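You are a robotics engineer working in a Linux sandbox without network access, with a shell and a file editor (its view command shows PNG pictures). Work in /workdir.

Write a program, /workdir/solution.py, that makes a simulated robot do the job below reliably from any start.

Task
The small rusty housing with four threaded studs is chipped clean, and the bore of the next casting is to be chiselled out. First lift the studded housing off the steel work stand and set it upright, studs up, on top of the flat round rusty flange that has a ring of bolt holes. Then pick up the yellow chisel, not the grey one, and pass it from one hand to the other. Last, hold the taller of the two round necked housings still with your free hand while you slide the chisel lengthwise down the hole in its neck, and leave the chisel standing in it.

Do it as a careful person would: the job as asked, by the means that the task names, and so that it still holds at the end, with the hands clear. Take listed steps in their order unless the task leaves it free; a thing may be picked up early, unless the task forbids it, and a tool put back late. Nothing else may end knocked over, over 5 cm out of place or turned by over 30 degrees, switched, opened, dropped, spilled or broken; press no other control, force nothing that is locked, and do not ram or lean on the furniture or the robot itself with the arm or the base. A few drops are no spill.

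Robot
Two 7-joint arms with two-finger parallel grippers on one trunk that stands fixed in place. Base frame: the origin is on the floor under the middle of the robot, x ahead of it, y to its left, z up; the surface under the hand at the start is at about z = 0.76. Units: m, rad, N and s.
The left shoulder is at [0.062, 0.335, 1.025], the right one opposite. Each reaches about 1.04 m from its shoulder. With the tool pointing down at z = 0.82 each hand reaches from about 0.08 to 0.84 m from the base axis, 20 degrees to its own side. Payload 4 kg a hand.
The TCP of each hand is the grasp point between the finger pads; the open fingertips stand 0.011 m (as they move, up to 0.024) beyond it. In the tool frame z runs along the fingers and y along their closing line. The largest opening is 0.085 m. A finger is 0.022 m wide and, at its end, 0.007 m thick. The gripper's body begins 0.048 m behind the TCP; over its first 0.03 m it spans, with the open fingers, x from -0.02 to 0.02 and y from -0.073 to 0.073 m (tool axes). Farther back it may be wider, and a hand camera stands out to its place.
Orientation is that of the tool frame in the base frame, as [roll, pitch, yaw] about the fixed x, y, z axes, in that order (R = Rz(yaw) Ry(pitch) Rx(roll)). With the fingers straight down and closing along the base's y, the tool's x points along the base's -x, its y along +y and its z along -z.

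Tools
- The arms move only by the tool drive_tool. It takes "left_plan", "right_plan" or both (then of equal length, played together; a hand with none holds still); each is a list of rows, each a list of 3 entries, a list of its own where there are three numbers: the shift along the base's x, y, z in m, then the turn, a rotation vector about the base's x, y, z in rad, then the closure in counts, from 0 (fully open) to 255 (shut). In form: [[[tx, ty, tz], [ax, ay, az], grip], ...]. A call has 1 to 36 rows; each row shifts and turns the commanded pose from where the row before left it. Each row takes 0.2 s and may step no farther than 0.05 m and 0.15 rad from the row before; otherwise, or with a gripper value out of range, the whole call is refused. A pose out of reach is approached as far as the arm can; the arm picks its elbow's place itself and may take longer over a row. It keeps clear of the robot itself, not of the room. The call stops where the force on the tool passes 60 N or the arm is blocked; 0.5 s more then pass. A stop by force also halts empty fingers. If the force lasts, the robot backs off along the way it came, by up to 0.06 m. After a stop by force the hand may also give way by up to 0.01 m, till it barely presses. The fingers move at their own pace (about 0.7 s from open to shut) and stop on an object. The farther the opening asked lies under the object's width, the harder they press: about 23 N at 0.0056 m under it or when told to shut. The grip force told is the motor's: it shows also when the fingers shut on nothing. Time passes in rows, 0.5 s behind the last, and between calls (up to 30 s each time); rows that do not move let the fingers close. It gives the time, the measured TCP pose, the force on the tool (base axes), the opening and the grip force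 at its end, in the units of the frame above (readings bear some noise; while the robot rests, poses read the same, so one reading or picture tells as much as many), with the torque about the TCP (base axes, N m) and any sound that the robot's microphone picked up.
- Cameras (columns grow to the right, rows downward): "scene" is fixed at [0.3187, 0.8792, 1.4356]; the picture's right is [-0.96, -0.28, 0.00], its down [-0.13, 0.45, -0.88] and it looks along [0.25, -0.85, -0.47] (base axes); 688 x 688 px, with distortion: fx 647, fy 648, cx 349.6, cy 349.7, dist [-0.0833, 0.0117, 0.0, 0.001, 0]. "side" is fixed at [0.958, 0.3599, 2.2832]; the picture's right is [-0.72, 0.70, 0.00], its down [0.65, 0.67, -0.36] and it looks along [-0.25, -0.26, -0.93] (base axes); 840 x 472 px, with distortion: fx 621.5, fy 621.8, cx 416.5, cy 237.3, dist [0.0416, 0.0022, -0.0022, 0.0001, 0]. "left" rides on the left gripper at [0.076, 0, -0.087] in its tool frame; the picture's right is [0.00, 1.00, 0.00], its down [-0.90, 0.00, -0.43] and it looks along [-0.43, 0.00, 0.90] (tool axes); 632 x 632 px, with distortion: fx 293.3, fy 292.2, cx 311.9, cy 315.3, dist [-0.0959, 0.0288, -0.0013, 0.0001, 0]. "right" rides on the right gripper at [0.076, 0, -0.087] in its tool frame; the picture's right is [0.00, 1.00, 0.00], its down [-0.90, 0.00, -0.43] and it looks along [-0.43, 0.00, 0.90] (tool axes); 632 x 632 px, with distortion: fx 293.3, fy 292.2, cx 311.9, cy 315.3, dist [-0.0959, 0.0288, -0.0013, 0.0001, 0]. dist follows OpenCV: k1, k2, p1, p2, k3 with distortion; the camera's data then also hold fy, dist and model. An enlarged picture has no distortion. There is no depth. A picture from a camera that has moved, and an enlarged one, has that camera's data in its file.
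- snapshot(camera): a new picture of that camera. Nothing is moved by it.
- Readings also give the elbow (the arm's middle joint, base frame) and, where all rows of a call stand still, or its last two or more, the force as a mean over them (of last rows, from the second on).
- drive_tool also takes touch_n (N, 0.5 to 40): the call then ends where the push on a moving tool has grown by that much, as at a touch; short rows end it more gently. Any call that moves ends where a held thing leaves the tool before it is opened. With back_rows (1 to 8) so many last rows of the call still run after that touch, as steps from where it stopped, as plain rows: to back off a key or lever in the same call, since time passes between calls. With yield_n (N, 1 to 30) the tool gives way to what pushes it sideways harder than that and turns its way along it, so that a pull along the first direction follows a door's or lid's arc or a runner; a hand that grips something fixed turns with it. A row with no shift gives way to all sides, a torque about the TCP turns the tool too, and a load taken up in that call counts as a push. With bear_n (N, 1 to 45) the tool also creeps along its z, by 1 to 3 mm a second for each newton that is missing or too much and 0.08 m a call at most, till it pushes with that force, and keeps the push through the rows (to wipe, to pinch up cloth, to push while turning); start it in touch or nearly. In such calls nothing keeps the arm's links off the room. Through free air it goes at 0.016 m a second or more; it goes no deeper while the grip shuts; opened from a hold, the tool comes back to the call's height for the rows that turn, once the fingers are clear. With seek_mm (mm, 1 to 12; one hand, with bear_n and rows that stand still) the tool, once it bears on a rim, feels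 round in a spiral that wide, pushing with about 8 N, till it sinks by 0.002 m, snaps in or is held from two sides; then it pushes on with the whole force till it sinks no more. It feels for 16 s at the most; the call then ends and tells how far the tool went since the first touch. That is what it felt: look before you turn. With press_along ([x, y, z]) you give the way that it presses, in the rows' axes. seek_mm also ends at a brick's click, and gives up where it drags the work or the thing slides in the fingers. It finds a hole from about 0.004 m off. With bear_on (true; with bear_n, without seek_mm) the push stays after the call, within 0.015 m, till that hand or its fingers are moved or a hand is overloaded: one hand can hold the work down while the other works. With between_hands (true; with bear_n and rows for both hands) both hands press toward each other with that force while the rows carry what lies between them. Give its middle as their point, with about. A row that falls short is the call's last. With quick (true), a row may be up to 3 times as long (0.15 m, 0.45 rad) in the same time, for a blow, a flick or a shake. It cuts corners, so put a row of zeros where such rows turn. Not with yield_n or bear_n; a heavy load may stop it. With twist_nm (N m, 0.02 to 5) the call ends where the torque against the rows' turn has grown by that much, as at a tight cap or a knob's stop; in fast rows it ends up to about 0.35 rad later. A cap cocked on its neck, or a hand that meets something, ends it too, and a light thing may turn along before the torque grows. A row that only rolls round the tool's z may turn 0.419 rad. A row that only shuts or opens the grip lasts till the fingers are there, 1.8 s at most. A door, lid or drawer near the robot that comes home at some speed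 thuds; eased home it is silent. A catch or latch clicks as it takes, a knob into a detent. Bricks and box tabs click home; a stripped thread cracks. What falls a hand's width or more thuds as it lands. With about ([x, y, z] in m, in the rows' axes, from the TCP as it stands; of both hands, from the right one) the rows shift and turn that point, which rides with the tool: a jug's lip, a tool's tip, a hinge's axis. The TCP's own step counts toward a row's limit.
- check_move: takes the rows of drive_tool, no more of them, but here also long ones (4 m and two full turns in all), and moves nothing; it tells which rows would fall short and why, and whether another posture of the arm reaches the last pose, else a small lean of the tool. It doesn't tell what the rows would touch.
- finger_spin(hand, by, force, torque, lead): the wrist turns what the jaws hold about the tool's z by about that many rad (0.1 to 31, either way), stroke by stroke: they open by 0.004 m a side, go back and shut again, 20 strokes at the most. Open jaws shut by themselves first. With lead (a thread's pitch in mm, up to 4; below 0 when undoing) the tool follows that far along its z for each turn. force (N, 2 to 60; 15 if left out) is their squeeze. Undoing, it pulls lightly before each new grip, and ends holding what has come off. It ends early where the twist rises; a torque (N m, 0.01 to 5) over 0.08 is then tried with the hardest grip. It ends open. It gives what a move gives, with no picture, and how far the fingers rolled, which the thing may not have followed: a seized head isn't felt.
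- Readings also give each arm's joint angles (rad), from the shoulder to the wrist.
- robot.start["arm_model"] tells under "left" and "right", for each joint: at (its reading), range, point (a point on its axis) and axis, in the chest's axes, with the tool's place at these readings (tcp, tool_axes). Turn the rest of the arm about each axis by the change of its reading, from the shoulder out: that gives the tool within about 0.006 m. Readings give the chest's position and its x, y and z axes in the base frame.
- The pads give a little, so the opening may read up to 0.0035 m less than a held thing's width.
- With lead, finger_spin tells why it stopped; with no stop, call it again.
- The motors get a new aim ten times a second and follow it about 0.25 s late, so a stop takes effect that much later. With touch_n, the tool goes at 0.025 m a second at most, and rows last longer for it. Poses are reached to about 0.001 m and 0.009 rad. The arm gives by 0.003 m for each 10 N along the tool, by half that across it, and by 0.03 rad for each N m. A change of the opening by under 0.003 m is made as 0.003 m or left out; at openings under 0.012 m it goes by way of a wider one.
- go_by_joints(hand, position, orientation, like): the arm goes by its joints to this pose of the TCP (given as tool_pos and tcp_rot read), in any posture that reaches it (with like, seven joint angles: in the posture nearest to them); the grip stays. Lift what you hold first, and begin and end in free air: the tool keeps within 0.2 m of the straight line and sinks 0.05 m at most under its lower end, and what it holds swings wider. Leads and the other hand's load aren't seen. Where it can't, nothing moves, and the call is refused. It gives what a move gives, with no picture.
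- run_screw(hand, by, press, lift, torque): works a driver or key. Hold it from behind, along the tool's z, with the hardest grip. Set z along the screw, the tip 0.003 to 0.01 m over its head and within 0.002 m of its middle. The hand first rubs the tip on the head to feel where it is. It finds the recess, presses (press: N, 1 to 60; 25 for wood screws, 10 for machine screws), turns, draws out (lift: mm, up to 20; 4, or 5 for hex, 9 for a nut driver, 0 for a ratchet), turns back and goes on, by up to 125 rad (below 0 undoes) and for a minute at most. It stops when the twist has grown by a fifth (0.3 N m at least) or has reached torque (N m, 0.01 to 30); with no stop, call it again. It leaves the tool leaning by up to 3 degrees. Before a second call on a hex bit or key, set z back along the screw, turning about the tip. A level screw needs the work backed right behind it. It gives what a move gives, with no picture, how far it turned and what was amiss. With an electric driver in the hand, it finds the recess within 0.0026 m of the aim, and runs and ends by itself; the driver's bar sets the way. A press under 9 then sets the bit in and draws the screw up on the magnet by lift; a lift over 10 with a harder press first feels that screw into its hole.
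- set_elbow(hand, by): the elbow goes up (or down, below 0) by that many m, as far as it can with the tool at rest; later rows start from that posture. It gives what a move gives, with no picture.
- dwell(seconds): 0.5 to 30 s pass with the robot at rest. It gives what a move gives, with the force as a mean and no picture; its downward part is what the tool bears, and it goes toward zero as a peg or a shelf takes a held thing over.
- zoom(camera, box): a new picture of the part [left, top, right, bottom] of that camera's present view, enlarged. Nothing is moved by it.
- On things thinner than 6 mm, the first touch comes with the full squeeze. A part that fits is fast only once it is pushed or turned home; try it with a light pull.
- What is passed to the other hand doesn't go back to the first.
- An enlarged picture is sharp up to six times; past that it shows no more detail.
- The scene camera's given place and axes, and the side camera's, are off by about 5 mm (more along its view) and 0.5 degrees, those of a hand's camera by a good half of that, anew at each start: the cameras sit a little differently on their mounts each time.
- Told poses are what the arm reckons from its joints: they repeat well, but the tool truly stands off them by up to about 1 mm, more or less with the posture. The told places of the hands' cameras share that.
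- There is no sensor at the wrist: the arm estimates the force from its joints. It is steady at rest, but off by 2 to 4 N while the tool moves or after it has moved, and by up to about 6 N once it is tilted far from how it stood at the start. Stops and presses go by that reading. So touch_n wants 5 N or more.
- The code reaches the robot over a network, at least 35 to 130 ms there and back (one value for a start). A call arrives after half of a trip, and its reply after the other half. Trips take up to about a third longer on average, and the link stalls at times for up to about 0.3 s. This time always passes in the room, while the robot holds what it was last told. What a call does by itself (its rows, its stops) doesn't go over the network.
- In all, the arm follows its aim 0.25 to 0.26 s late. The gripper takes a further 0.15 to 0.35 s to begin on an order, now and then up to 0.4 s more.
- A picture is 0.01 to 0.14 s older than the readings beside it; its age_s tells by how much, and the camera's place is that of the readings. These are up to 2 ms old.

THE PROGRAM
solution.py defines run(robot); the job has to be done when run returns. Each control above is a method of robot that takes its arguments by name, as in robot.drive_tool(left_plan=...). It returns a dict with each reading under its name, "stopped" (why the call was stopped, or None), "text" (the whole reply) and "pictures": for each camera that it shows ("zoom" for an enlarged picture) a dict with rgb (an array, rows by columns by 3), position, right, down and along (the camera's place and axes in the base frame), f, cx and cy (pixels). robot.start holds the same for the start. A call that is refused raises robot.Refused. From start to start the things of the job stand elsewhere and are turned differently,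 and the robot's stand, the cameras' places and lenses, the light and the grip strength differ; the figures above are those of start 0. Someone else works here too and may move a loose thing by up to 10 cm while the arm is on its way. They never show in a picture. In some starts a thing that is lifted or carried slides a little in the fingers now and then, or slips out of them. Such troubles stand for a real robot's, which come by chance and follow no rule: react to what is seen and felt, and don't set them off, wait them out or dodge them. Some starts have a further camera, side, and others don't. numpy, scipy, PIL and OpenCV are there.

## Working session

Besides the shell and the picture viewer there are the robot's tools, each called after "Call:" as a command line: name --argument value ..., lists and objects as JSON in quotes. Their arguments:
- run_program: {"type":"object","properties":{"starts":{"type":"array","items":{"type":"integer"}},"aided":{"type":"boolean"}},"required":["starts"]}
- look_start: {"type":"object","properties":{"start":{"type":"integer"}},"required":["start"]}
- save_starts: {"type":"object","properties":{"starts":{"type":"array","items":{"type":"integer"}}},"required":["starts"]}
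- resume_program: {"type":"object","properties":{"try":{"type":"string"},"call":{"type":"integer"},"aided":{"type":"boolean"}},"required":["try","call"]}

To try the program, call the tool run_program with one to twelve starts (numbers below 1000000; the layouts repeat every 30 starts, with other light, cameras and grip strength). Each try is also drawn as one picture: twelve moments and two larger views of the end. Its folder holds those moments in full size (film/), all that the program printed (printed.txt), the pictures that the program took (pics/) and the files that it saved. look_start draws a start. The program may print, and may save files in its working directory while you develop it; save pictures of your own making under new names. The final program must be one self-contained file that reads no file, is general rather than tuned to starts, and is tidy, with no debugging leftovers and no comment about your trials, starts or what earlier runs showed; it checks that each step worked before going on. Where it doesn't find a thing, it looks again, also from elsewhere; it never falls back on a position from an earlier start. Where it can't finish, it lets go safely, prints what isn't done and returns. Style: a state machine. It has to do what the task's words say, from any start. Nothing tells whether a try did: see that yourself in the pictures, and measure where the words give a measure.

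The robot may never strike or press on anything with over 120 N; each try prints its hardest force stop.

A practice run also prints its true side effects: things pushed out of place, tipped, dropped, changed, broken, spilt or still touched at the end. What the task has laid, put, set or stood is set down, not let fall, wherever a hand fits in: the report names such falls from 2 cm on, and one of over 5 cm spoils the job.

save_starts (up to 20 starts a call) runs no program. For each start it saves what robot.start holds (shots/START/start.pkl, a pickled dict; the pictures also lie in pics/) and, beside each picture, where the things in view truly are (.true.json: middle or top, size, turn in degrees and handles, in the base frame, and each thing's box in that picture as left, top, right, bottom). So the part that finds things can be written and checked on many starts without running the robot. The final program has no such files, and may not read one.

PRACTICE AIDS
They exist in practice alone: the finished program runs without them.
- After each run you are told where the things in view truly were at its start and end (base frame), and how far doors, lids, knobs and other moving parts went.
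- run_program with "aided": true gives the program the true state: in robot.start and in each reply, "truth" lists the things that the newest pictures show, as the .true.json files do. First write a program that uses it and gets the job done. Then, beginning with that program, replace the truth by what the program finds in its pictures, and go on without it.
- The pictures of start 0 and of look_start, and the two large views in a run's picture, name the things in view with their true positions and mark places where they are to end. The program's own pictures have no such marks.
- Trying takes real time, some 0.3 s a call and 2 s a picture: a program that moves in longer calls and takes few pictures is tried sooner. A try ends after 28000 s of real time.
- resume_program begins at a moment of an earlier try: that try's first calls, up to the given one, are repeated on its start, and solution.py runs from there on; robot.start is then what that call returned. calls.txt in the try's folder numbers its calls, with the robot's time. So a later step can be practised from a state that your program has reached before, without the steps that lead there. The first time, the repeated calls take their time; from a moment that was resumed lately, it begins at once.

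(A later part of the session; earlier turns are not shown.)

```bash
cd /workdir && ./lg 026_start60 '== pass_chisel' 400 | grep -v 'find_standing\|find_flat\|find_propped\|^stopped' | cut -c1-190 | grep -v 'right \[' | head -190
```

```text
== pass_chisel
#61 151.0 drive[1] left [0.471,0.138,1.057] F[2.3,-0.1,-1.1] w0.0503  
#62 152.3 drive[3] left [0.519,0.091,1.034] F[1.7,-0.3,-1.7] w0.0503  
#63 154.9 drive[10] touch left [0.549,0.06,1.009] F[0.8,1.1,-0.8] w0.0503  
#64 156.2 drive[1] left [0.55,0.06,1.009] F[2.8,1.0,-0.2] w0.0215  
== hold_casting
#67 159.9 drive[3] left [0.55,0.06,1.09] F[1.3,-1.5,-5.4] w0.0215  
#68 162.1 drive[13] left [0.633,0.287,1.088] F[1.9,-0.4,-0.7] w0.0  HEARD : thud
PRINT hold_casting: the chisel slipped out of the left hand
== recover
#69 163.5 drive[1] left [0.633,0.286,1.088] F[1.6,-0.6,-0.5] w0.025  
#70 165.1 drive[5] left [0.572,0.347,1.138] F[2.3,-0.8,-1.5] w0.025  
== find_chisel
#75 177.7 drive[1] left [0.572,0.347,1.138] F[1.1,-1.9,-0.5] w0.085  
#76 184.8 go_by left [0.537,0.192,1.129] F[1.4,0.0,-0.5] w0.085  
#78 189.8 go_by left [0.552,0.394,1.129] F[0.8,-0.7,-0.4] w0.085  
   find_loose_chisel -> [0.654 0.323 0.793] z[-0.34 -0.89 -0.31] s4.09 | true [0.651,0.324,0.788] y-111.0 t16 
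#80 198.2 go_by left [0.517,0.364,1.125] F[-1.2,-1.2,-0.7] w0.085  
#82 202.1 go_by left [0.684,0.287,1.136] F[-0.5,0.7,-1.4] w0.085  
   find_loose_chisel -> [0.654 0.323 0.791] z[-0.34 -0.89 -0.31] s4.10 | true [0.651,0.324,0.788] y-111.0 t16 
== grip_chisel
#84 219.9 go_by left [0.626,0.25,1.1] F[-0.5,0.4,-0.7] w0.085  
#85 221.3 drive[1] left [0.626,0.25,1.1] F[-0.6,0.4,-0.7] w0.0441  
#86 223.1 drive[6] left [0.627,0.253,0.873] F[-1.4,0.2,-1.5] w0.0441  
   refind_chisel -> [0.652 0.326 0.791] z[-0.35 -0.88 -0.31] s3.83 | true [0.651,0.324,0.788] y-111.0 t16 
#88 224.7 drive[3] left [0.63,0.272,0.826] F[-1.9,0.2,0.2] w0.0441  
#89 226.9 drive[8] touch left [0.634,0.283,0.788] F[-2.3,1.0,-0.3] w0.0441  
   refind_chisel -> [0.65  0.323 0.791] z[-0.34 -0.89 -0.31] s3.07 | true [0.651,0.324,0.788] y-111.0 t16 
   chisel_still_there -> True | true [0.651,0.324,0.788] y-111.0 t16 
#91 228.7 drive[1] left [0.634,0.283,0.788] F[-2.1,0.8,-0.2] w0.023  
#92 231.8 drive[8] left [0.634,0.243,0.889] F[-3.3,-0.3,-2.9] w0.023  
#93 232.8 drive[2] left [0.634,0.243,0.95] F[-1.5,1.1,0.6] w0.0  stopped in row 2 (left hand): the held thing left the tool; the commanded p
PRINT grip_chisel: the chisel slipped out of the left hand
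== recover
#94 235.0 drive[1] left [0.634,0.243,0.95] F[-1.5,1.3,-0.4] w0.025  
#95 236.7 drive[6] left [0.622,0.214,1.046] F[-2.3,0.4,-1.2] w0.025  
#96 237.7 drive[2] left [0.623,0.214,1.1] F[-3.5,0.8,-1.7] w0.025  
== find_chisel
#97 239.5 drive[1] left [0.623,0.214,1.1] F[-3.3,1.2,-0.9] w0.0846  
#98 242.6 go_by left [0.531,0.156,1.13] F[0.4,0.9,0.8] w0.0846  
#100 247.5 go_by left [0.561,0.356,1.129] F[0.4,-2.0,-0.4] w0.0846  
   find_loose_chisel -> [0.6   0.144 0.771] z[-0.37 -0.93 -0.  ] s4.12 | true [0.597,0.144,0.771] y-111.0 t0 
== grip_chisel
#102 257.8 go_by left [0.616,0.186,1.1] F[-1.8,0.2,-0.8] w0.0846  
#103 259.1 drive[1] left [0.616,0.186,1.1] F[-1.9,0.2,-1.2] w0.0449  
#104 260.9 drive[6] left [0.616,0.186,0.876] F[-1.0,0.2,1.0] w0.0449  
   refind_chisel -> [0.597 0.145 0.771] z[-0.37 -0.93 -0.  ] s4.36 | true [0.597,0.144,0.771] y-111.0 t0 
#106 262.6 drive[3] left [0.613,0.187,0.826] F[-0.2,-0.3,0.8] w0.0449  
#107 264.9 drive[9] touch left [0.613,0.187,0.785] F[0.6,-1.0,-1.1] w0.0449  
   refind_chisel -> [0.596 0.143 0.771] z[-0.36 -0.93  0.  ] s3.19 | true [0.597,0.144,0.771] y-111.0 t0 
   chisel_still_there -> True | true [0.597,0.144,0.771] y-111.0 t0 
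#109 267.1 drive[1] left [0.613,0.187,0.785] F[0.2,-0.9,-0.9] w0.0218  
#110 268.2 drive[2] left [0.613,0.187,0.805] F[-1.5,-0.1,-6.2] w0.0218  
#111 269.4 drive[3] left [0.612,0.187,0.92] F[-0.7,0.9,-6.9] w0.0218  
== raise_chisel
#112 270.9 drive[5] left [0.613,0.186,1.075] F[-0.7,0.3,-0.4] w0.0  HEARD : thud
PRINT raise_chisel: the chisel slipped out of the left hand
== recover
#113 272.2 drive[1] left [0.613,0.186,1.075] F[-1.4,0.6,-0.2] w0.025  
#114 274.0 drive[6] left [0.564,0.199,1.176] F[-0.2,-0.3,-0.3] w0.025  
== find_chisel
#115 275.4 drive[1] left [0.564,0.198,1.176] F[-0.3,-0.6,0.0] w0.085  
#116 278.7 go_by left [0.501,0.11,1.13] F[0.3,0.8,-1.7] w0.085  
#118 283.7 go_by left [0.552,0.306,1.129] F[2.1,-0.7,-2.0] w0.085  
   find_loose_chisel -> [0.563 0.167 0.771] z[-0.26 -0.96 -0.  ] s3.76 | true [0.56,0.166,0.771] y-105.0 t180 
== grip_chisel
#120 292.4 go_by left [0.583,0.239,1.1] F[-0.3,1.1,0.1] w0.085  
#121 294.3 drive[1] left [0.582,0.239,1.1] F[-0.3,1.0,0.1] w0.0449  
#122 296.1 drive[6] left [0.582,0.237,0.875] F[0.6,1.2,-0.5] w0.0449  
   refind_chisel -> [0.559 0.165 0.771] z[-0.26 -0.96  0.  ] s3.79 | true [0.56,0.166,0.771] y-105.0 t180 
#124 297.7 drive[3] left [0.574,0.222,0.826] F[0.1,1.8,-0.9] w0.0449  
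#125 299.9 drive[8] touch left [0.572,0.212,0.788] F[-0.2,0.6,0.2] w0.0449  
   refind_chisel -> [0.559 0.162 0.771] z[-0.26 -0.97  0.  ] s3.39 | true [0.56,0.166,0.771] y-105.0 t180 
   chisel_still_there -> True | true [0.56,0.166,0.771] y-105.0 t180 
#127 302.3 drive[1] left [0.572,0.213,0.788] F[-1.2,1.1,0.2] w0.0218  
#128 303.4 drive[2] left [0.572,0.213,0.808] F[-1.0,0.6,-6.6] w0.0218  
#129 304.8 drive[3] left [0.573,0.213,0.921] F[-1.7,-0.1,-0.9] w0.0  HEARD : thud
PRINT grip_chisel: the chisel slipped out of the left hand
== recover
#130 306.1 drive[1] left [0.572,0.213,0.922] F[-2.0,-0.6,-1.6] w0.025  
#131 308.4 drive[5] left [0.579,0.237,1.016] F[-1.2,-0.8,-0.3] w0.025  
#132 309.8 drive[3] left [0.578,0.237,1.1] F[-0.2,0.4,-0.8] w0.025  
== find_chisel
#133 312.1 drive[1] left [0.58,0.238,1.102] F[-0.3,0.3,-1.0] w0.085  
#134 315.4 go_by left [0.463,0.133,1.129] F[-1.0,0.4,-0.7] w0.085  
#136 320.8 go_by left [0.508,0.332,1.129] F[0.6,-0.6,-2.3] w0.085  
   find_loose_chisel -> [0.456 0.186 0.771] z[-0.2  -0.98 -0.  ] s3.75 | true [0.453,0.187,0.771] y-101.0 t44 
== grip_chisel
#138 330.2 go_by left [0.471,0.259,1.1] F[-0.9,-0.9,-0.6] w0.085  
#139 331.5 drive[1] left [0.471,0.26,1.1] F[-0.9,-0.9,-0.6] w0.0445  
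#140 333.3 drive[6] left [0.47,0.257,0.875] F[-0.5,0.0,-1.0] w0.0445  
   refind_chisel -> [0.453 0.184 0.771] z[-0.19 -0.98  0.  ] s3.55 | true [0.453,0.187,0.771] y-101.0 t44 
#142 335.0 drive[3] left [0.464,0.243,0.826] F[-0.1,0.4,0.1] w0.0445  
#143 337.2 drive[8] touch left [0.462,0.233,0.788] F[0.0,1.2,-1.1] w0.0445  
   refind_chisel -> [0.452 0.183 0.771] z[-0.2  -0.98  0.  ] s3.19 | true [0.453,0.187,0.771] y-101.0 t44 
   chisel_still_there -> True | true [0.453,0.187,0.771] y-101.0 t44 
#145 339.1 drive[1] left [0.462,0.233,0.788] F[-1.0,1.5,-1.2] w0.0218  
#146 340.3 drive[2] left [0.463,0.232,0.808] F[-0.5,0.1,-6.4] w0.0218  
#147 341.5 drive[3] left [0.462,0.232,0.921] F[1.2,0.2,-0.7] w0.0  HEARD : thud
PRINT grip_chisel: the chisel slipped out of the left hand
== recover
#148 342.7 drive[1] left [0.462,0.232,0.921] F[1.0,0.4,-1.2] w0.025  
#149 344.4 drive[6] left [0.466,0.259,1.018] F[0.1,0.5,-1.6] w0.025  
#150 345.8 drive[3] left [0.467,0.258,1.1] F[0.2,-0.8,-0.1] w0.025  
== find_chisel
#151 347.5 drive[1] left [0.467,0.258,1.1] F[0.2,-0.7,-0.1] w0.085  
#152 350.8 go_by left [0.375,0.139,1.131] F[-0.8,0.8,-0.1] w0.085  
#154 356.7 go_by left [0.428,0.355,1.131] F[1.6,-1.2,-3.2] w0.085  
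   find_loose_chisel -> [0.454 0.185 0.771] z[-0.08 -1.   -0.  ] s3.87 | true [0.452,0.185,0.771] y-94.0 t0 
== grip_chisel
#156 367.0 go_by left [0.461,0.261,1.1] F[-1.1,0.0,-0.7] w0.085  
#157 368.4 drive[1] left [0.461,0.261,1.1] F[0.2,0.2,-0.8] w0.0441  
#158 370.1 drive[6] left [0.46,0.258,0.874] F[-0.4,-1.3,-1.4] w0.0441  
   refind_chisel -> [0.451 0.183 0.771] z[-0.08 -1.    0.  ] s4.05 | true [0.452,0.185,0.771] y-94.0 t0 
#160 371.9 drive[3] left [0.456,0.243,0.827] F[-0.9,0.2,0.3] w0.0441  
#161 374.2 drive[9] touch left [0.455,0.232,0.788] F[0.0,-1.0,-0.1] w0.0441  
   refind_chisel -> [0.451 0.181 0.771] z[-0.08 -1.    0.  ] s3.34 | true [0.452,0.185,0.771] y-94.0 t0 
   chisel_still_there -> True | true [0.452,0.185,0.771] y-94.0 t0 
#163 376.7 drive[1] left [0.455,0.232,0.788] F[-0.6,-0.9,0.0] w0.0218  
#164 377.9 drive[2] left [0.454,0.233,0.808] F[-0.4,-0.8,-7.0] w0.0218  
#165 379.0 drive[3] left [0.454,0.233,0.92] F[0.1,-0.2,-6.6] w0.0218  
== raise_chisel
#166 380.8 drive[6] left [0.522,0.088,0.919] F[-0.3,0.9,-6.3] w0.0218  
#167 385.4 go_by left [0.521,0.089,0.921] F[-2.3,-0.5,-0.8] w0.0  stopped (left hand): the held thing left the tool; the commanded pose is no
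PRINT raise_chisel: the chisel slipped out of the left hand
== recover
#168 386.8 drive[1] left [0.521,0.088,0.921] F[-2.4,-0.5,-0.7] w0.025  
#169 388.3 drive[5] left [0.524,0.087,1.022] F[-1.0,0.0,-2.5] w0.025  
#170 389.3 drive[2] left [0.525,0.086,1.1] F[-0.5,0.8,-0.8] w0.025  
== find_chisel
#171 391.3 drive[1] left [0.525,0.087,1.1] F[-0.6,1.2,-0.2] w0.0846  
#172 394.2 go_by left [0.394,0.04,1.129] F[-0.7,-1.5,-1.4] w0.0846  
#174 399.7 go_by left [0.489,0.219,1.129] F[-0.1,-1.7,-2.2] w0.0846  
   find_loose_chisel -> [0.487 0.1   0.771] z[-0.91  0.41  0.  ] s4.10 | true [0.482,0.103,0.771] y157.0 t0 
== grip_chisel
#176 405.9 go_by left [0.512,0.092,1.1] F[-1.9,0.9,0.0] w0.0846  
#177 407.8 drive[1] left [0.512,0.092,1.101] F[-3.0,1.2,0.5] w0.0441  
#178 409.6 drive[6] left [0.554,0.07,0.875] F[-1.2,0.5,2.3] w0.0445  
   refind_chisel -> [0.48  0.103 0.771] z[-0.92  0.4   0.  ] s3.97 | true [0.482,0.103,0.771] y157.0 t0 
#180 411.4 drive[3] left [0.534,0.079,0.827] F[-1.6,0.1,-1.9] w0.0441  
#181 413.8 drive[9] touch left [0.528,0.084,0.796] F[-2.2,1.9,-0.1] w0.0441  TOUCH9
#182 414.6 drive[1] left [0.528,0.082,0.797] F[-1.2,1.9,0.0] w0.0441  
#183 416.1 drive[5] left [0.549,0.074,0.885] F[-1.8,0.9,-2.7] w0.0441  
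== find_chisel
#184 417.9 drive[6] left [0.504,0.096,1.1] F[-1.4,1.4,0.1] w0.0441  
#185 419.8 drive[1] left [0.504,0.096,1.1] F[-1.6,1.6,0.3] w0.085  
#186 423.4 go_by left [0.333,0.063,1.158] F[-0.3,0.1,0.0] w0.085  
#188 429.8 go_by left [0.435,0.265,1.158] F[1.9,-0.7,0.2] w0.085  
   find_loose_chisel -> [0.435 0.083 0.771] z[-0.91  0.42  0.  ] s4.08 | true [0.429,0.086,0.771] y155.0 t0 
== grip_chisel
#190 437.0 go_by left [0.486,0.062,1.1] F[-1.6,0.6,-1.3] w0.085  
#191 438.4 drive[1] left [0.486,0.062,1.1] F[-1.6,0.7,-1.2] w0.0445  
#192 440.1 drive[6] left [0.501,0.052,0.875] F[-1.4,1.7,-2.9] w0.0445  
   refind_chisel -> [0.428 0.087 0.771] z[-0.91  0.42  0.  ] s4.01 | true [0.429,0.086,0.771] y155.0 t0 
#194 441.9 drive[3] left [0.483,0.062,0.827] F[-2.4,1.4,-0.4] w0.0445  
#195 444.2 drive[9] touch left [0.472,0.066,0.787] F[-1.4,0.1,0.4] w0.0445  
   refind_chisel -> [0.425 0.088 0.771] z[-0.91  0.42 -0.  ] s3.35 | true [0.429,0.086,0.771] y155.0 t0 
   chisel_still_there -> True | true [0.429,0.086,0.771] y155.0 t0 
#197 446.7 drive[1] left [0.472,0.066,0.787] F[-1.8,-0.3,0.6] w0.0218  
#198 447.9 drive[2] left [0.472,0.066,0.807] F[-2.0,0.9,-6.9] w0.0218  
#199 449.2 drive[3] left [0.473,0.066,0.92] F[-2.8,1.7,-2.4] w0.0  stopped in row 3 (left hand): the held thing left the tool; the commanded p
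PRINT grip_chisel: the chisel slipped out of the left hand
== recover
#200 450.3 drive[1] left [0.473,0.066,0.92] F[-2.8,1.3,-2.1] w0.025  
#201 452.1 drive[6] left [0.496,0.056,1.016] F[-2.1,2.1,-1.0] w0.025  
#202 453.3 drive[3] left [0.487,0.06,1.1] F[-2.1,1.0,-1.1] w0.025  
== find_chisel
#203 454.8 drive[1] left [0.487,0.06,1.1] F[-2.7,0.2,-0.8] w0.085  
#204 458.5 go_by left [0.343,0.028,1.129] F[1.0,-0.9,0.6] w0.085  
#206 464.3 go_by left [0.452,0.199,1.129] F[0.2,0.6,-2.6] w0.085  
   find_loose_chisel -> [0.433 0.082 0.771] z[-0.9   0.43  0.  ] s4.12 | true [0.428,0.085,0.771] y155.0 t0 
== grip_chisel
#208 470.1 go_by left [0.484,0.06,1.099] F[-1.2,1.9,-0.7] w0.085  
#209 471.5 drive[1] left [0.484,0.06,1.1] F[-2.0,0.4,-1.5] w0.0441  
#210 473.3 drive[6] left [0.5,0.052,0.875] F[-1.2,1.0,-1.6] w0.0445  
   refind_chisel -> [0.427 0.086 0.771] z[-0.9   0.43  0.  ] s4.03 | true [0.428,0.085,0.771] y155.0 t0 
#212 475.0 drive[3] left [0.48,0.06,0.826] F[-1.6,1.4,-0.1] w0.0441  
#213 477.2 drive[8] touch left [0.472,0.065,0.788] F[-2.4,1.2,1.0] w0.0441  
   refind_chisel -> [0.424 0.087 0.771] z[-0.9   0.43 -0.  ] s3.36 | true [0.428,0.085,0.771] y155.0 t0 
   chisel_still_there -> True | true [0.428,0.085,0.771] y155.0 t0 
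#215 479.2 drive[1] left [0.472,0.065,0.788] F[-2.7,0.1,0.7] w0.0218  
#216 480.7 drive[2] left [0.472,0.065,0.808] F[-0.3,0.4,-0.9] w0.0  stopped in row 2 (left hand): the held thing left the tool; the commanded p
PRINT grip_chisel: the chisel slipped out of the left hand
== recover
#217 482.1 drive[1] left [0.472,0.064,0.808] F[-0.3,0.4,-0.8] w0.025  
#218 484.0 drive[6] left [0.495,0.054,0.905] F[-1.9,0.1,-1.5] w0.025  
#219 485.9 drive[5] left [0.487,0.058,1.099] F[-2.0,-0.3,-1.5] w0.025  
== find_chisel
#220 487.5 drive[1] left [0.486,0.059,1.099] F[-2.0,0.1,-2.0] w0.0846  
#221 491.2 go_by left [0.341,0.027,1.129] F[0.5,0.9,-2.2] w0.0846  
```

```bash
cd /workdir && ./lg 026_start60 ' 605.1 ' 400 | grep -v 'find_standing\|find_flat\|find_propped\|^stopped' | cut -c1-190 | grep -v 'right \[' | head -75; grep -l "OUT-OF\|blocked" runs/026*/log.txt
```

```text
#272 605.1 drive[14] left [0.605,0.257,1.075] F[3.7,-1.9,-0.1] w0.0  HEARD : thud
PRINT hold_casting: the chisel slipped out of the left hand
== recover
#273 606.5 drive[1] left [0.605,0.257,1.075] F[3.6,-2.1,0.2] w0.025  
#274 608.0 drive[5] left [0.537,0.324,1.104] F[2.5,-0.2,-1.1] w0.025  
== find_chisel
#278 617.1 drive[1] left [0.537,0.324,1.104] F[1.9,-0.6,-0.4] w0.085  
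#279 625.5 go_by left [0.503,0.168,1.129] F[0.0,-0.6,-0.5] w0.085  
#281 630.7 go_by left [0.53,0.37,1.129] F[-1.2,-0.1,-3.2] w0.085  
   find_loose_chisel -> [0.64  0.29  0.781] z[-0.37 -0.91 -0.17] s3.50 | true [0.637,0.291,0.775] y-111.0 t8 
#283 639.6 go_by left [0.503,0.335,1.125] F[0.4,-1.1,-0.7] w0.085  
#285 644.0 go_by left [0.686,0.253,1.138] F[-0.8,0.4,-2.4] w0.085  
   find_loose_chisel -> [0.64  0.29  0.778] z[-0.36 -0.91 -0.18] s3.73 | true [0.637,0.291,0.775] y-111.0 t8 
== grip_chisel
#287 664.8 go_by left [0.633,0.271,1.101] F[-1.5,-0.4,-1.9] w0.085  
#288 666.2 drive[1] left [0.633,0.271,1.1] F[-1.6,-0.4,-1.7] w0.0441  
#289 667.9 drive[6] left [0.632,0.273,0.876] F[-0.1,0.7,0.0] w0.0441  
   refind_chisel -> [0.636 0.291 0.778] z[-0.37 -0.91 -0.18] s3.65 | true [0.637,0.291,0.775] y-111.0 t8 
#291 669.7 drive[3] left [0.633,0.283,0.827] F[-1.4,2.4,0.0] w0.0441  
#292 671.9 drive[8] touch left [0.635,0.289,0.787] F[-0.6,-0.5,0.6] w0.0441  
   refind_chisel -> [0.646 0.316 0.784] z[-0.39 -0.9   0.18] s2.51 | true [0.637,0.291,0.775] y-111.0 t8 
   chisel_still_there -> True | true [0.637,0.291,0.775] y-111.0 t8 
#294 674.4 drive[1] left [0.635,0.289,0.787] F[-1.9,-0.6,1.1] w0.0218  
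#295 676.7 drive[8] left [0.655,0.254,0.887] F[-1.2,1.2,-4.9] w0.0218  
#296 677.7 drive[2] left [0.656,0.254,0.938] F[-0.3,1.1,-6.5] w0.0218  
== move_chisel_clear
#297 679.2 drive[5] left [0.646,0.256,1.1] F[-0.2,-0.7,-5.0] w0.0218  
#298 681.2 drive[7] left [0.522,0.088,1.101] F[-0.2,0.8,-7.5] w0.0218  
#299 683.1 drive[6] left [0.522,0.088,0.937] F[-1.8,3.1,-5.7] w0.0218  
#300 687.6 go_by left [0.522,0.088,0.938] F[-0.3,1.0,-5.6] w0.0218  
#301 688.8 go_by left [0.55,0.06,0.938] F[-1.4,-0.4,-6.6] w0.0218  
#302 696.1 drive[33] touch left [0.551,0.059,0.784] F[-0.2,1.1,-2.3] w0.0218  TOUCH33
#303 697.5 drive[1] left [0.551,0.059,0.784] F[0.1,0.5,-0.4] w0.0445  
#304 698.7 drive[3] left [0.55,0.06,0.844] F[-1.2,0.1,-1.1] w0.0445  
== grip_chisel
#305 700.7 drive[7] left [0.55,0.06,1.1] F[-2.1,-1.1,-2.0] w0.0445  
#306 710.2 go_by left [0.497,0.113,1.1] F[0.5,0.1,-2.2] w0.0445  
#307 711.0 drive[1] left [0.497,0.113,1.1] F[0.6,0.1,-2.2] w0.0445  
#308 712.9 drive[6] left [0.499,0.111,0.875] F[0.6,-0.8,-0.5] w0.0445  
   refind_chisel -> [0.553 0.057 0.771] z[ 0.7  -0.72 -0.  ] s3.66 | true [0.552,0.059,0.771] y-45.0 t0 
#310 714.6 drive[3] left [0.511,0.1,0.826] F[0.3,-0.8,0.4] w0.0445  
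#311 717.0 drive[9] touch left [0.519,0.092,0.788] F[0.0,-0.5,-1.3] w0.0445  
   refind_chisel -> [0.555 0.055 0.771] z[ 0.7  -0.71 -0.  ] s2.69 | true [0.552,0.059,0.771] y-45.0 t0 
   chisel_still_there -> True | true [0.552,0.059,0.771] y-45.0 t0 
#313 718.9 drive[1] left [0.518,0.092,0.788] F[-0.5,-0.6,-0.7] w0.0218  
#314 720.1 drive[2] left [0.518,0.093,0.808] F[-1.6,-1.3,-6.7] w0.0218  
#315 721.3 drive[3] left [0.518,0.092,0.921] F[-0.7,-1.5,-6.7] w0.0218  
== raise_chisel
#316 722.0 drive[1] left [0.522,0.089,0.919] F[-0.9,-1.1,-6.2] w0.0218  
#317 731.3 go_by left [0.522,0.088,0.921] F[0.3,-0.2,-5.3] w0.0218  
#318 735.0 drive[15] left [0.539,0.072,0.997] F[1.8,-1.5,-5.8] w0.0218  
== inspect_chisel
   sight_chisel -> True held [(([0.553,0.058,0.946]),([ 0.01,-0.  ,-1.  ]),'in tool',([-0.044, 0.   , 0.033]),([-0.96, 0.  , 0.27]))] | true [0.552,0.06,0.95] y16.0 t90
== hold_casting
#323 743.1 drive[3] left [0.538,0.072,1.074] F[3.2,0.5,-5.6] w0.0218  
#324 746.6 drive[14] left [0.67,0.439,1.074] F[3.2,-1.6,-5.2] w0.0218  
   find_mouths -> [0.745 0.363 0.88 ] z[0. 0. 1.] s2.69 | true [0.745,0.364,0.819] y-65.0 t0 
   sight_chisel -> True held [(([0.683,0.426,1.022]),([-0.01, 0.01,-1.  ]),'in tool',([-0.044, 0.   , 0.032]),([-0.96,-0.  , 0.26]))] | true [0.683,0.427,1.026] y157.0 t89
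   find_mouths -> [0.746 0.363 0.878] z[0. 0. 1.] s2.59 | true [0.745,0.364,0.819] y-65.0 t0 
== insert_chisel
   find_mouths -> [0.745 0.363 0.878] z[0. 0. 1.] s2.27 | true [0.745,0.364,0.819] y-65.0 t0 
#334 759.3 drive[5] left [0.732,0.376,1.073] F[3.4,-0.5,-5.8] w0.0218  
#335 761.5 drive[6] touch left [0.73,0.377,1.033] F[2.2,0.3,-5.9] w0.0218  
   chisel_beside_mouth -> False held [(([0.744,0.363,0.982]),([ 0.01,-0.  ,-1.  ]),'in tool',([-0.044, 0.   , 0.032]),([-0.96,-0.  , 0.26]))] | true [0.744,0.365,0.986] y-40.0 t91
#337 766.6 drive[22] touch left [0.734,0.377,0.925] F[2.2,-0.9,-5.2] w0.0218  
   chisel_beside_mouth -> False held [(([0.747,0.363,0.874]),([ 0.,-0.,-1.]),'in tool',([-0.044, 0.   , 0.032]),([-0.96,-0.  , 0.26]))] | true [0.746,0.365,0.878] y-53.0 t90
== let_go
#339 770.0 drive[21] touch left [0.733,0.377,0.907] F[2.6,-2.3,-4.1] w0.0218  TOUCH13
#340 771.4 drive[21] touch left [0.733,0.377,0.907] F[1.9,-1.2,-4.0] w0.0218  TOUCH4
#341 772.7 drive[1] left [0.733,0.377,0.907] F[1.6,-1.2,-1.4] w0.0495  
#342 774.7 drive[7] left [0.651,0.459,0.939] F[4.4,-1.8,-2.1] w0.0495  
== check_chisel
#346 780.0 drive[1] left [0.651,0.459,0.939] F[3.7,-1.3,-1.6] w0.085  
PRINT The job is done.
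```

Call:
run_program --starts '[70,71,72,73,74,75,76,77,78,79]' --aided true

```text
start 70: the program ran to its end; ended at 230 s after 106 calls; force stops 0; side effects: none; picture: runs/027_start70/film.png
truly, at the start (base frame, m): studded suction housing middle [0.873, 0.053, 1.022], turned -87.0 degrees; adapter flange middle [0.693, -0.411, 0.775], turned -82.0 degrees; yellow cold chisel middle [0.454, -0.299, 0.771], turned 130.0 degrees; tall bearing housing middle [0.744, 0.363, 0.819], turned -65.0 degrees; tall housing bush top [0.744, 0.363, 0.76], turned -90.0 degrees
truly, at the end (base frame, m): studded suction housing middle [0.694, -0.412, 0.827], turned -150.0 degrees; adapter flange middle [0.693, -0.411, 0.775], turned -82.0 degrees; yellow cold chisel middle [0.746, 0.369, 0.858], turned -134.0 degrees; tall bearing housing middle [0.742, 0.363, 0.819], turned -67.0 degrees; tall housing bush top [0.742, 0.363, 0.76], turned -92.0 degrees; scale flake middle [0.806, 0.182, 0.967], turned -70.0 degrees; scale flake middle [0.848, 0.188, 0.967], turned 20.0 degrees; short bearing housing middle [0.605, 0.411, 0.794], turned -43.0 degrees; steel work stand middle [0.87, 0.092, 0.892], turned -75.0 degrees; rust flake middle [0.551, 0.669, 0.762], turned 103.0 degrees; rust flake middle [1.013, 0.314, 0.762], turned 87.0 degrees
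truly, parts that move: lattice gate turns from 32 (shut) to -35 (open) degrees: 0 at the start, 0 to 0 on the way, 0 at the end; slatted gate leaf turns from 0 (shut) to 170 (open) degrees: 0 at the start, 0 to 0 on the way, 0 at the end
230.1 The job is done.
repeats {'grip_chisel': 2}

start 71: the program ran to its end; ended at 204 s after 92 calls; force stops 0; side effects: none; picture: runs/027_start71/film.png
truly, at the start (base frame, m): studded suction housing middle [0.873, 0.053, 1.022], turned -87.0 degrees; adapter flange middle [0.693, -0.411, 0.775], turned -82.0 degrees; yellow cold chisel middle [0.505, -0.192, 0.771], turned 102.0 degrees; tall bearing housing middle [0.744, 0.363, 0.819], turned -65.0 degrees; tall housing bush top [0.744, 0.363, 0.76], turned -90.0 degrees
truly, at the end (base frame, m): studded suction housing middle [0.694, -0.408, 0.827], turned -151.0 degrees; adapter flange middle [0.693, -0.411, 0.775], turned -82.0 degrees; yellow cold chisel middle [0.738, 0.358, 0.858], turned 42.0 degrees; tall bearing housing middle [0.742, 0.363, 0.819], turned -66.0 degrees; tall housing bush top [0.742, 0.363, 0.76], turned -91.0 degrees; scale flake middle [0.806, 0.182, 0.967], turned -70.0 degrees; short bearing housing middle [0.605, 0.411, 0.794], turned -43.0 degrees; scale flake middle [0.848, 0.188, 0.967], turned 20.0 degrees; steel work stand middle [0.87, 0.092, 0.892], turned -75.0 degrees; rust flake middle [0.551, 0.669, 0.762], turned 103.0 degrees; rust flake middle [1.013, 0.314, 0.762], turned 87.0 degrees
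truly, parts that move: lattice gate turns from 32 (shut) to -35 (open) degrees: 0 at the start, 0 to 0 on the way, 0 at the end; slatted gate leaf turns from 0 (shut) to 170 (open) degrees: 0 at the start, 0 to 0 on the way, 0 at the end
203.3 The job is done.

start 72: the program ran to its end; ended at 202 s after 92 calls; force stops 0; side effects: none; picture: runs/027_start72/film.png
truly, at the start (base frame, m): studded suction housing middle [0.872, 0.053, 1.022], turned -87.0 degrees; adapter flange middle [0.693, -0.411, 0.775], turned -82.0 degrees; yellow cold chisel middle [0.512, 0.007, 0.771], turned 138.0 degrees; tall bearing housing middle [0.744, 0.364, 0.819], turned -65.0 degrees; tall housing bush top [0.744, 0.364, 0.76], turned -90.0 degrees; scale flake middle [0.806, 0.182, 0.967], turned -70.0 degrees
truly, at the end (base frame, m): studded suction housing middle [0.694, -0.409, 0.827], turned -150.0 degrees; adapter flange middle [0.693, -0.411, 0.775], turned -82.0 degrees; yellow cold chisel middle [0.748, 0.369, 0.858], turned -136.0 degrees; tall bearing housing middle [0.742, 0.364, 0.819], turned -66.0 degrees; tall housing bush top [0.742, 0.364, 0.76], turned -91.0 degrees; scale flake middle [0.806, 0.182, 0.967], turned -70.0 degrees; scale flake middle [0.848, 0.188, 0.967], turned 20.0 degrees; short bearing housing middle [0.605, 0.411, 0.794], turned -43.0 degrees; steel work stand middle [0.87, 0.092, 0.892], turned -75.0 degrees; rust flake middle [0.551, 0.669, 0.762], turned 103.0 degrees; rust flake middle [1.013, 0.314, 0.762], turned 87.0 degrees
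truly, parts that move: lattice gate turns from 32 (shut) to -35 (open) degrees: 0 at the start, 0 to 0 on the way, 0 at the end; slatted gate leaf turns from 0 (shut) to 170 (open) degrees: 0 at the start, 0 to 0 on the way, 0 at the end
201.7 The job is done.

start 73: the program ran to its end; ended at 253 s after 113 calls; force stops 0; side effects: none; picture: runs/027_start73/film.png
truly, at the start (base frame, m): studded suction housing middle [0.872, 0.003, 1.022], turned -87.0 degrees; adapter flange middle [0.693, -0.461, 0.775], turned -82.0 degrees; yellow cold chisel middle [0.444, -0.368, 0.771], turned -62.0 degrees; tall bearing housing middle [0.744, 0.313, 0.819], turned -65.0 degrees; tall housing bush top [0.744, 0.313, 0.76], turned -90.0 degrees
truly, at the end (base frame, m): studded suction housing middle [0.701, -0.46, 0.827], turned -147.0 degrees; adapter flange middle [0.693, -0.461, 0.775], turned -82.0 degrees; yellow cold chisel middle [0.736, 0.312, 0.857], turned -4.0 degrees; tall bearing housing middle [0.742, 0.314, 0.819], turned -65.0 degrees; scale flake middle [0.806, 0.132, 0.967], turned -70.0 degrees; short bearing housing middle [0.605, 0.361, 0.794], turned -43.0 degrees; scale flake middle [0.848, 0.138, 0.967], turned 20.0 degrees; steel work stand middle [0.87, 0.042, 0.892], turned -75.0 degrees; rust flake middle [0.551, 0.619, 0.762], turned 103.0 degrees; rust flake middle [1.013, 0.264, 0.762], turned 87.0 degrees
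truly, parts that move: lattice gate turns from 32 (shut) to -35 (open) degrees: 0 at the start, 0 to 0 on the way, 0 at the end; slatted gate leaf turns from 0 (shut) to 170 (open) degrees: 0 at the start, 0 to 0 on the way, 0 at the end
152.5 raise_chisel: the chisel slipped out of the right hand
253.1 The job is done.
repeats {'grip_chisel': 2, 'raise_chisel': 2}

start 74: the program ran to its end; ended at 205 s after 92 calls; force stops 0; side effects: none; picture: runs/027_start74/film.png
truly, at the start (base frame, m): studded suction housing middle [0.872, 0.053, 1.022], turned -87.0 degrees; adapter flange middle [0.693, -0.411, 0.775], turned -82.0 degrees; yellow cold chisel middle [0.451, -0.14, 0.771], turned -76.0 degrees; tall bearing housing middle [0.744, 0.364, 0.819], turned -65.0 degrees; tall housing bush top [0.744, 0.364, 0.76], turned -90.0 degrees
truly, at the end (base frame, m): studded suction housing middle [0.694, -0.409, 0.827], turned -150.0 degrees; adapter flange middle [0.693, -0.411, 0.775], turned -82.0 degrees; yellow cold chisel middle [0.738, 0.357, 0.857], turned 43.0 degrees; tall bearing housing middle [0.742, 0.363, 0.819], turned -66.0 degrees; scale flake middle [0.806, 0.182, 0.967], turned -70.0 degrees; short bearing housing middle [0.605, 0.411, 0.794], turned -43.0 degrees; scale flake middle [0.848, 0.188, 0.967], turned 20.0 degrees; steel work stand middle [0.87, 0.092, 0.892], turned -75.0 degrees; rust flake middle [0.551, 0.669, 0.762], turned 103.0 degrees; rust flake middle [1.013, 0.314, 0.762], turned 87.0 degrees
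truly, parts that move: lattice gate turns from 32 (shut) to -35 (open) degrees: 0 at the start, 0 to 0 on the way, 0 at the end; slatted gate leaf turns from 0 (shut) to 170 (open) degrees: 0 at the start, 0 to 0 on the way, 0 at the end
204.5 The job is done.

start 75: the program ran to its end; ended at 451 s after 213 calls; force stops 0; side effects: none; picture: runs/027_start75/film.png
truly, at the start (base frame, m): studded suction housing middle [0.873, 0.103, 1.022], turned -87.0 degrees; adapter flange middle [0.693, -0.361, 0.775], turned -82.0 degrees; yellow cold chisel middle [0.634, -0.106, 0.771], turned -72.0 degrees; tall bearing housing middle [0.744, 0.413, 0.819], turned -65.0 degrees; tall housing bush top [0.744, 0.413, 0.76], turned -90.0 degrees
truly, at the end (base frame, m): studded suction housing middle [0.705, -0.363, 0.827], turned -147.0 degrees; adapter flange middle [0.693, -0.361, 0.775], turned -82.0 degrees; yellow cold chisel middle [0.749, 0.409, 0.857], turned 137.0 degrees; tall bearing housing middle [0.744, 0.413, 0.819], turned -69.0 degrees; tall housing bush top [0.744, 0.413, 0.76], turned -94.0 degrees; short bearing housing middle [0.605, 0.461, 0.794], turned -43.0 degrees; steel work stand middle [0.87, 0.142, 0.892], turned -75.0 degrees; rust flake middle [1.013, 0.364, 0.762], turned 87.0 degrees
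truly, parts that move: lattice gate turns from 32 (shut) to -35 (open) degrees: 0 at the start, 0 to 0 on the way, 0 at the end; slatted gate leaf turns from 0 (shut) to 170 (open) degrees: 0 at the start, 0 to 0 on the way, 0 at the end
139.0 grip_chisel: the chisel slipped out of the right hand
207.7 hold_casting: the chisel slipped out of the left hand
299.4 grip_chisel: the chisel slipped out of the left hand
331.2 grip_chisel: the chisel slipped out of the left hand
364.3 grip_chisel: the chisel slipped out of the left hand
450.4 The job is done.
repeats {'grip_chisel': 7, 'recover': 5, 'find_chisel': 5, 'raise_chisel': 2, 'inspect_chisel': 2, 'hold_casting': 2}

start 76: the program ran to its end; ended at 211 s after 92 calls; force stops 0; side effects: none; picture: runs/027_start76/film.png
truly, at the start (base frame, m): studded suction housing middle [0.872, 0.003, 1.022], turned -87.0 degrees; adapter flange middle [0.693, -0.461, 0.775], turned -82.0 degrees; yellow cold chisel middle [0.458, -0.402, 0.771], turned -75.0 degrees; tall bearing housing middle [0.744, 0.313, 0.819], turned -65.0 degrees; tall housing bush top [0.744, 0.313, 0.76], turned -90.0 degrees
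truly, at the end (base frame, m): studded suction housing middle [0.694, -0.463, 0.827], turned -150.0 degrees; adapter flange middle [0.693, -0.461, 0.775], turned -82.0 degrees; yellow cold chisel middle [0.737, 0.309, 0.858], turned 44.0 degrees; tall bearing housing middle [0.743, 0.313, 0.819], turned -65.0 degrees; tall housing bush top [0.743, 0.313, 0.76], turned -90.0 degrees; scale flake middle [0.806, 0.132, 0.967], turned -70.0 degrees; short bearing housing middle [0.605, 0.361, 0.794], turned -43.0 degrees; scale flake middle [0.848, 0.138, 0.967], turned 20.0 degrees; steel work stand middle [0.87, 0.042, 0.892], turned -75.0 degrees; rust flake middle [0.551, 0.619, 0.762], turned 103.0 degrees; rust flake middle [1.013, 0.264, 0.762], turned 87.0 degrees
truly, parts that move: lattice gate turns from 32 (shut) to -35 (open) degrees: 0 at the start, 0 to 0 on the way, 0 at the end; slatted gate leaf turns from 0 (shut) to 170 (open) degrees: 0 at the start, 0 to 0 on the way, 0 at the end
210.8 The job is done.

start 77: the program ran to its end; ended at 239 s after 111 calls; force stops 0; side effects: none; picture: runs/027_start77/film.png
truly, at the start (base frame, m): studded suction housing middle [0.872, 0.003, 1.022], turned -87.0 degrees; adapter flange middle [0.693, -0.461, 0.775], turned -82.0 degrees; yellow cold chisel middle [0.505, -0.431, 0.771], turned 66.0 degrees; tall bearing housing middle [0.744, 0.313, 0.819], turned -65.0 degrees; tall housing bush top [0.744, 0.313, 0.76], turned -90.0 degrees
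truly, at the end (base frame, m): studded suction housing middle [0.699, -0.461, 0.827], turned -151.0 degrees; adapter flange middle [0.693, -0.461, 0.775], turned -82.0 degrees; yellow cold chisel middle [0.747, 0.306, 0.858], turned 133.0 degrees; tall bearing housing middle [0.742, 0.313, 0.819], turned -65.0 degrees; tall housing bush top [0.742, 0.313, 0.76], turned -90.0 degrees; scale flake middle [0.806, 0.132, 0.967], turned -70.0 degrees; short bearing housing middle [0.605, 0.361, 0.794], turned -43.0 degrees; scale flake middle [0.848, 0.138, 0.967], turned 20.0 degrees; steel work stand middle [0.87, 0.042, 0.892], turned -75.0 degrees; rust flake middle [0.551, 0.619, 0.762], turned 103.0 degrees; rust flake middle [1.013, 0.264, 0.762], turned 87.0 degrees
truly, parts that move: lattice gate turns from 32 (shut) to -35 (open) degrees: 0 at the start, 0 to 0 on the way, 0 at the end; slatted gate leaf turns from 0 (shut) to 170 (open) degrees: 0 at the start, 0 to 0 on the way, 0 at the end
130.5 raise_chisel: the chisel slipped out of the right hand
238.6 The job is done.
repeats {'grip_chisel': 2, 'raise_chisel': 2}

start 78: the program ran to its end; ended at 330 s after 143 calls; force stops 0; side effects: none; picture: runs/027_start78/film.png
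truly, at the start (base frame, m): studded suction housing middle [0.923, 0.053, 1.022], turned -87.0 degrees; adapter flange middle [0.743, -0.411, 0.775], turned -82.0 degrees; yellow cold chisel middle [0.596, -0.052, 0.771], turned 141.0 degrees; tall bearing housing middle [0.794, 0.363, 0.819], turned -65.0 degrees; tall housing bush top [0.794, 0.363, 0.76], turned -90.0 degrees
truly, at the end (base frame, m): studded suction housing middle [0.746, -0.411, 0.827], turned -151.0 degrees; adapter flange middle [0.743, -0.411, 0.775], turned -82.0 degrees; yellow cold chisel middle [0.799, 0.357, 0.858], turned 134.0 degrees; tall bearing housing middle [0.793, 0.362, 0.819], turned -65.0 degrees; tall housing bush top [0.793, 0.362, 0.76], turned -90.0 degrees; short bearing housing middle [0.655, 0.411, 0.794], turned -43.0 degrees; scale flake middle [0.898, 0.188, 0.967], turned 20.0 degrees; steel work stand middle [0.92, 0.092, 0.892], turned -75.0 degrees; rust flake middle [0.601, 0.669, 0.762], turned 103.0 degrees; rust flake middle [0.722, 0.089, 0.761], turned 178.0 degrees; rust flake middle [0.764, 0.056, 0.761], turned -90.0 degrees; rust flake middle [0.787, 0.739, 0.762], turned -163.0 degrees; rust flake middle [1.063, 0.314, 0.762], turned 87.0 degrees
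truly, parts that move: lattice gate turns from 32 (shut) to -35 (open) degrees: 0 at the start, 0 to 0 on the way, 0 at the end; slatted gate leaf turns from 0 (shut) to 170 (open) degrees: 0 at the start, 0 to 0 on the way, 0 at the end
157.4 hold_casting: the chisel slipped out of the left hand
329.9 The job is done.
repeats {'grip_chisel': 3, 'raise_chisel': 2, 'inspect_chisel': 2, 'hold_casting': 2}

start 79: the program ran to its end; ended at 198 s after 92 calls; force stops 0; side effects: none; picture: runs/027_start79/film.png
truly, at the start (base frame, m): studded suction housing middle [0.873, 0.053, 1.022], turned -87.0 degrees; adapter flange middle [0.693, -0.411, 0.775], turned -82.0 degrees; yellow cold chisel middle [0.537, -0.151, 0.771], turned 162.0 degrees; tall bearing housing middle [0.744, 0.363, 0.819], turned -65.0 degrees; tall housing bush top [0.744, 0.363, 0.76], turned -90.0 degrees
truly, at the end (base frame, m): studded suction housing middle [0.695, -0.412, 0.827], turned -150.0 degrees; adapter flange middle [0.693, -0.411, 0.775], turned -82.0 degrees; yellow cold chisel middle [0.744, 0.362, 0.858], turned 45.0 degrees; tall bearing housing middle [0.742, 0.363, 0.819], turned -65.0 degrees; tall housing bush top [0.742, 0.363, 0.76], turned -90.0 degrees; scale flake middle [0.806, 0.182, 0.967], turned -70.0 degrees; short bearing housing middle [0.605, 0.411, 0.794], turned -43.0 degrees; scale flake middle [0.848, 0.188, 0.967], turned 20.0 degrees; steel work stand middle [0.87, 0.092, 0.892], turned -75.0 degrees; rust flake middle [0.551, 0.669, 0.762], turned 103.0 degrees; rust flake middle [1.013, 0.314, 0.762], turned 87.0 degrees
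truly, parts that move: lattice gate turns from 32 (shut) to -35 (open) degrees: 0 at the start, 0 to 0 on the way, 0 at the end; slatted gate leaf turns from 0 (shut) to 170 (open) degrees: 0 at the start, 0 to 0 on the way, 0 at the end
198.1 The job is done.
```

```bash
cd /workdir && for r in 027_start75 026_start67 026_start60 027_start73 027_start74 025_start45; do echo "== $r"; grep -E "find_flange|find_housing|refine housing" runs/$r/log.txt | sed -E 's/\([0-9.]+s\)$//' | cut -c1-170; done; ./lg 027_start75 '== grip_housing' 36
```

```text
== 027_start75
   find_flange -> [ 0.699 -0.361  0.79 ] z[0. 0. 1.] s1.62 | true [0.693, -0.361, 0.775] y-82.0 t0 
   find_housing -> [0.882 0.107 1.035] z[0.39 0.11 0.91] s2.50 | true [0.873, 0.103, 1.022] y-87.0 t25 
   find_housing -> [0.881 0.104 1.038] z[0.38 0.11 0.92] s2.17 | true [0.873, 0.103, 1.022] y-87.0 t25 
   refine housing [0.882 0.107 1.038] z[0.38 0.11 0.92] s1.30
   find_flange -> [ 0.694 -0.36   0.79 ] z[0. 0. 1.] s1.27 | true [0.693, -0.361, 0.775] y-82.0 t0 
   find_housing -> [ 0.708 -0.364  0.845] z[-0.01  0.03  1.  ] s1.86 | true [0.705, -0.363, 0.827] y-147.0 t0 
== 026_start67
   find_flange -> [ 0.697 -0.362  0.79 ] z[0. 0. 1.] s1.72 | true [0.693, -0.361, 0.775] y-82.0 t0 
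   find_housing -> [0.881 0.106 1.032] z[0.4  0.11 0.91] s2.40 | true [0.873, 0.103, 1.022] y-87.0 t25 
   find_housing -> [0.88  0.104 1.038] z[0.38 0.1  0.92] s2.18 | true [0.873, 0.103, 1.022] y-87.0 t25 
   refine housing [0.881 0.107 1.039] z[0.38 0.1  0.92] s1.34
   find_flange -> [ 0.695 -0.359  0.79 ] z[0. 0. 1.] s1.35 | true [0.693, -0.361, 0.775] y-82.0 t0 
   find_housing -> [ 0.705 -0.365  0.846] z[-0.01  0.03  1.  ] s1.88 | true [0.704, -0.364, 0.827] y-147.0 t0 
== 026_start60
   find_flange -> [ 0.696 -0.413  0.79 ] z[0. 0. 1.] s1.56 | true [0.693, -0.411, 0.775] y-82.0 t0 
   find_housing -> [0.88  0.053 1.038] z[0.4  0.1  0.91] s2.31 | true [0.873, 0.053, 1.022] y-87.0 t25 
   find_housing -> [0.881 0.055 1.036] z[0.38 0.08 0.92] s2.04 | true [0.873, 0.053, 1.022] y-87.0 t25 
   refine housing [0.882 0.057 1.038] z[0.38 0.08 0.92] s1.28
   find_flange -> [ 0.695 -0.409  0.79 ] z[0. 0. 1.] s1.22 | true [0.693, -0.411, 0.775] y-82.0 t0 
   find_housing -> [ 0.704 -0.412  0.845] z[-0.01  0.03  1.  ] s1.85 | true [0.703, -0.411, 0.827] y-142.0 t0 
== 027_start73
   find_flange -> [ 0.695 -0.462  0.79 ] z[0. 0. 1.] s1.74 | true [0.693, -0.461, 0.775] y-82.0 t0 
   find_housing -> [0.877 0.004 1.037] z[0.44 0.12 0.89] s2.19 | true [0.872, 0.003, 1.022] y-87.0 t25 
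   find_housing -> [0.879 0.004 1.036] z[0.38 0.1  0.92] s2.15 | true [0.872, 0.003, 1.022] y-87.0 t25 
   refine housing [0.881 0.005 1.038] z[0.38 0.1  0.92] s1.41
   find_flange -> [ 0.691 -0.46   0.79 ] z[0. 0. 1.] s1.36 | true [0.693, -0.461, 0.775] y-82.0 t0 
   find_housing -> [ 0.699 -0.461  0.846] z[-0.02  0.03  1.  ] s2.30 | true [0.701, -0.46, 0.827] y-147.0 t0 
== 027_start74
   find_flange -> [ 0.695 -0.408  0.79 ] z[0. 0. 1.] s1.72 | true [0.693, -0.411, 0.775] y-82.0 t0 
   find_housing -> [0.882 0.059 1.036] z[0.39 0.11 0.91] s2.46 | true [0.872, 0.053, 1.022] y-87.0 t25 
   find_housing -> [0.879 0.057 1.037] z[0.39 0.09 0.92] s2.10 | true [0.872, 0.053, 1.022] y-87.0 t25 
   refine housing [0.881 0.057 1.037] z[0.39 0.09 0.92] s1.54
   find_flange -> [ 0.694 -0.408  0.79 ] z[0. 0. 1.] s1.30 | true [0.693, -0.411, 0.775] y-82.0 t0 
   find_housing -> [ 0.695 -0.407  0.845] z[0. 0. 1.] s2.09 | true [0.694, -0.409, 0.827] y-150.0 t0 
== 025_start45
   find_flange -> [ 0.693 -0.36   0.79 ] z[0. 0. 1.] s1.80 | true [0.693, -0.361, 0.775] y-82.0 t0 
   find_housing -> [0.878 0.104 1.039] z[0.39 0.1  0.91] s2.53 | true [0.873, 0.103, 1.022] y-87.0 t25 
   find_housing -> [0.878 0.105 1.037] z[0.39 0.09 0.92] s2.29 | true [0.873, 0.103, 1.022] y-87.0 t25 
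   refine housing [0.882 0.104 1.037] z[0.39 0.09 0.92] s1.51
   find_flange -> [ 0.692 -0.359  0.79 ] z[0. 0. 1.] s1.35 | true [0.693, -0.361, 0.775] y-82.0 t0 
   find_housing -> [ 0.7   -0.359  0.844] z[-0.01  0.02  1.  ] s2.12 | true [0.701, -0.36, 0.827] y-146.0 t0 
== grip_housing
#13 50.2 drive[1] right [0.437,-0.368,1.167] F[-1.3,0.9,0.5] w0.0853  
#14 53.7 go_by right [0.819,0.02,1.165] F[-1.1,0.4,1.5] w0.0853  
#16 58.1 go_by right [0.774,0.105,1.166] F[-0.2,-1.2,1.9] w0.0853  
   find_housing -> [0.881 0.104 1.038] z[0.38 0.11 0.92] s2.17 | true [0.873,0.103,1.022] y-87.0 t25 
#18 63.2 go_by right [0.731,0.064,1.142] F[0.4,-1.2,2.5] w0.0853  
#19 65.0 drive[1] right [0.731,0.064,1.141] F[0.3,-1.3,2.4] w0.0264  
#20 66.8 drive[5] right [0.792,0.083,1.071] F[-1.4,-1.8,2.1] w0.0264  
   refine housing [0.882 0.107 1.038] z[0.38 0.11 0.92] s1.30
#22 69.9 drive[12] touch right [0.842,0.098,1.05] F[-0.2,-0.1,1.8] w0.0264  
#23 71.1 drive[1] right [0.842,0.097,1.049] F[0.4,1.6,2.5] w0.0084  
== lift_housing
#24 73.6 drive[6] right [0.823,0.092,1.091] F[-0.6,0.4,-6.6] w0.0084  
#25 76.5 drive[5] right [0.765,0.074,1.107] F[0.5,-1.2,-6.0] w0.0084  
#26 78.0 drive[4] right [0.65,0.038,1.108] F[-0.3,-0.3,-6.4] w0.0084  
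#27 82.5 go_by right [0.65,0.038,1.108] F[1.1,-0.1,-5.9] w0.0084  
#28 85.0 go_by right [0.65,0.038,1.108] F[0.8,-0.3,-5.7] w0.0084  
#29 87.3 go_by right [0.65,0.038,1.107] F[0.4,-0.3,-6.8] w0.0084  
== set_housing
#30 90.6 drive[14] right [0.603,-0.3,0.989] F[2.1,0.1,-8.3] w0.0084  
   find_flange -> [ 0.694 -0.36   0.79 ] z[0. 0. 1.] s1.27 | true [0.693,-0.361,0.775] y-82.0 t0 
#32 92.6 drive[6] right [0.673,-0.33,0.888] F[1.0,-1.4,-8.2] w0.0087  
#33 93.8 drive[3] right [0.673,-0.328,0.859] F[0.9,-2.0,-7.6] w0.0087  
#34 97.0 drive[16] touch right [0.674,-0.329,0.838] F[2.1,-1.7,-2.3] w0.0087  TOUCH13
#35 98.2 drive[1] right [0.674,-0.329,0.839] F[1.4,-1.7,3.1] w0.026  
#36 99.3 drive[3] right [0.642,-0.298,0.839] F[1.0,-2.1,0.5] w0.0264  
#37 100.9 drive[5] right [0.628,-0.284,1.0] F[1.3,-0.8,-0.8] w0.0264  
== check_housing
#38 102.5 drive[1] right [0.628,-0.284,0.999] F[-0.1,-2.2,0.2] w0.0853  
#39 104.4 drive[3] right [0.628,-0.284,1.098] F[0.3,-0.8,0.3] w0.0853  
#40 110.5 go_by right [0.56,-0.394,1.089] F[-1.3,0.8,0.9] w0.0853  
#42 117.2 go_by right [0.585,-0.282,1.091] F[-1.8,-1.4,0.6] w0.0853  
   find_housing -> [ 0.708 -0.364  0.845] z[-0.01  0.03  1.  ] s1.86 | true [0.705,-0.363,0.827] y-147.0 t0 
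== grip_chisel
#44 126.5 go_by right [0.599,-0.119,1.1] F[0.7,-0.1,0.8] w0.0853  
#45 127.9 drive[1] right [0.599,-0.119,1.1] F[0.7,-0.1,0.8] w0.0443  
```

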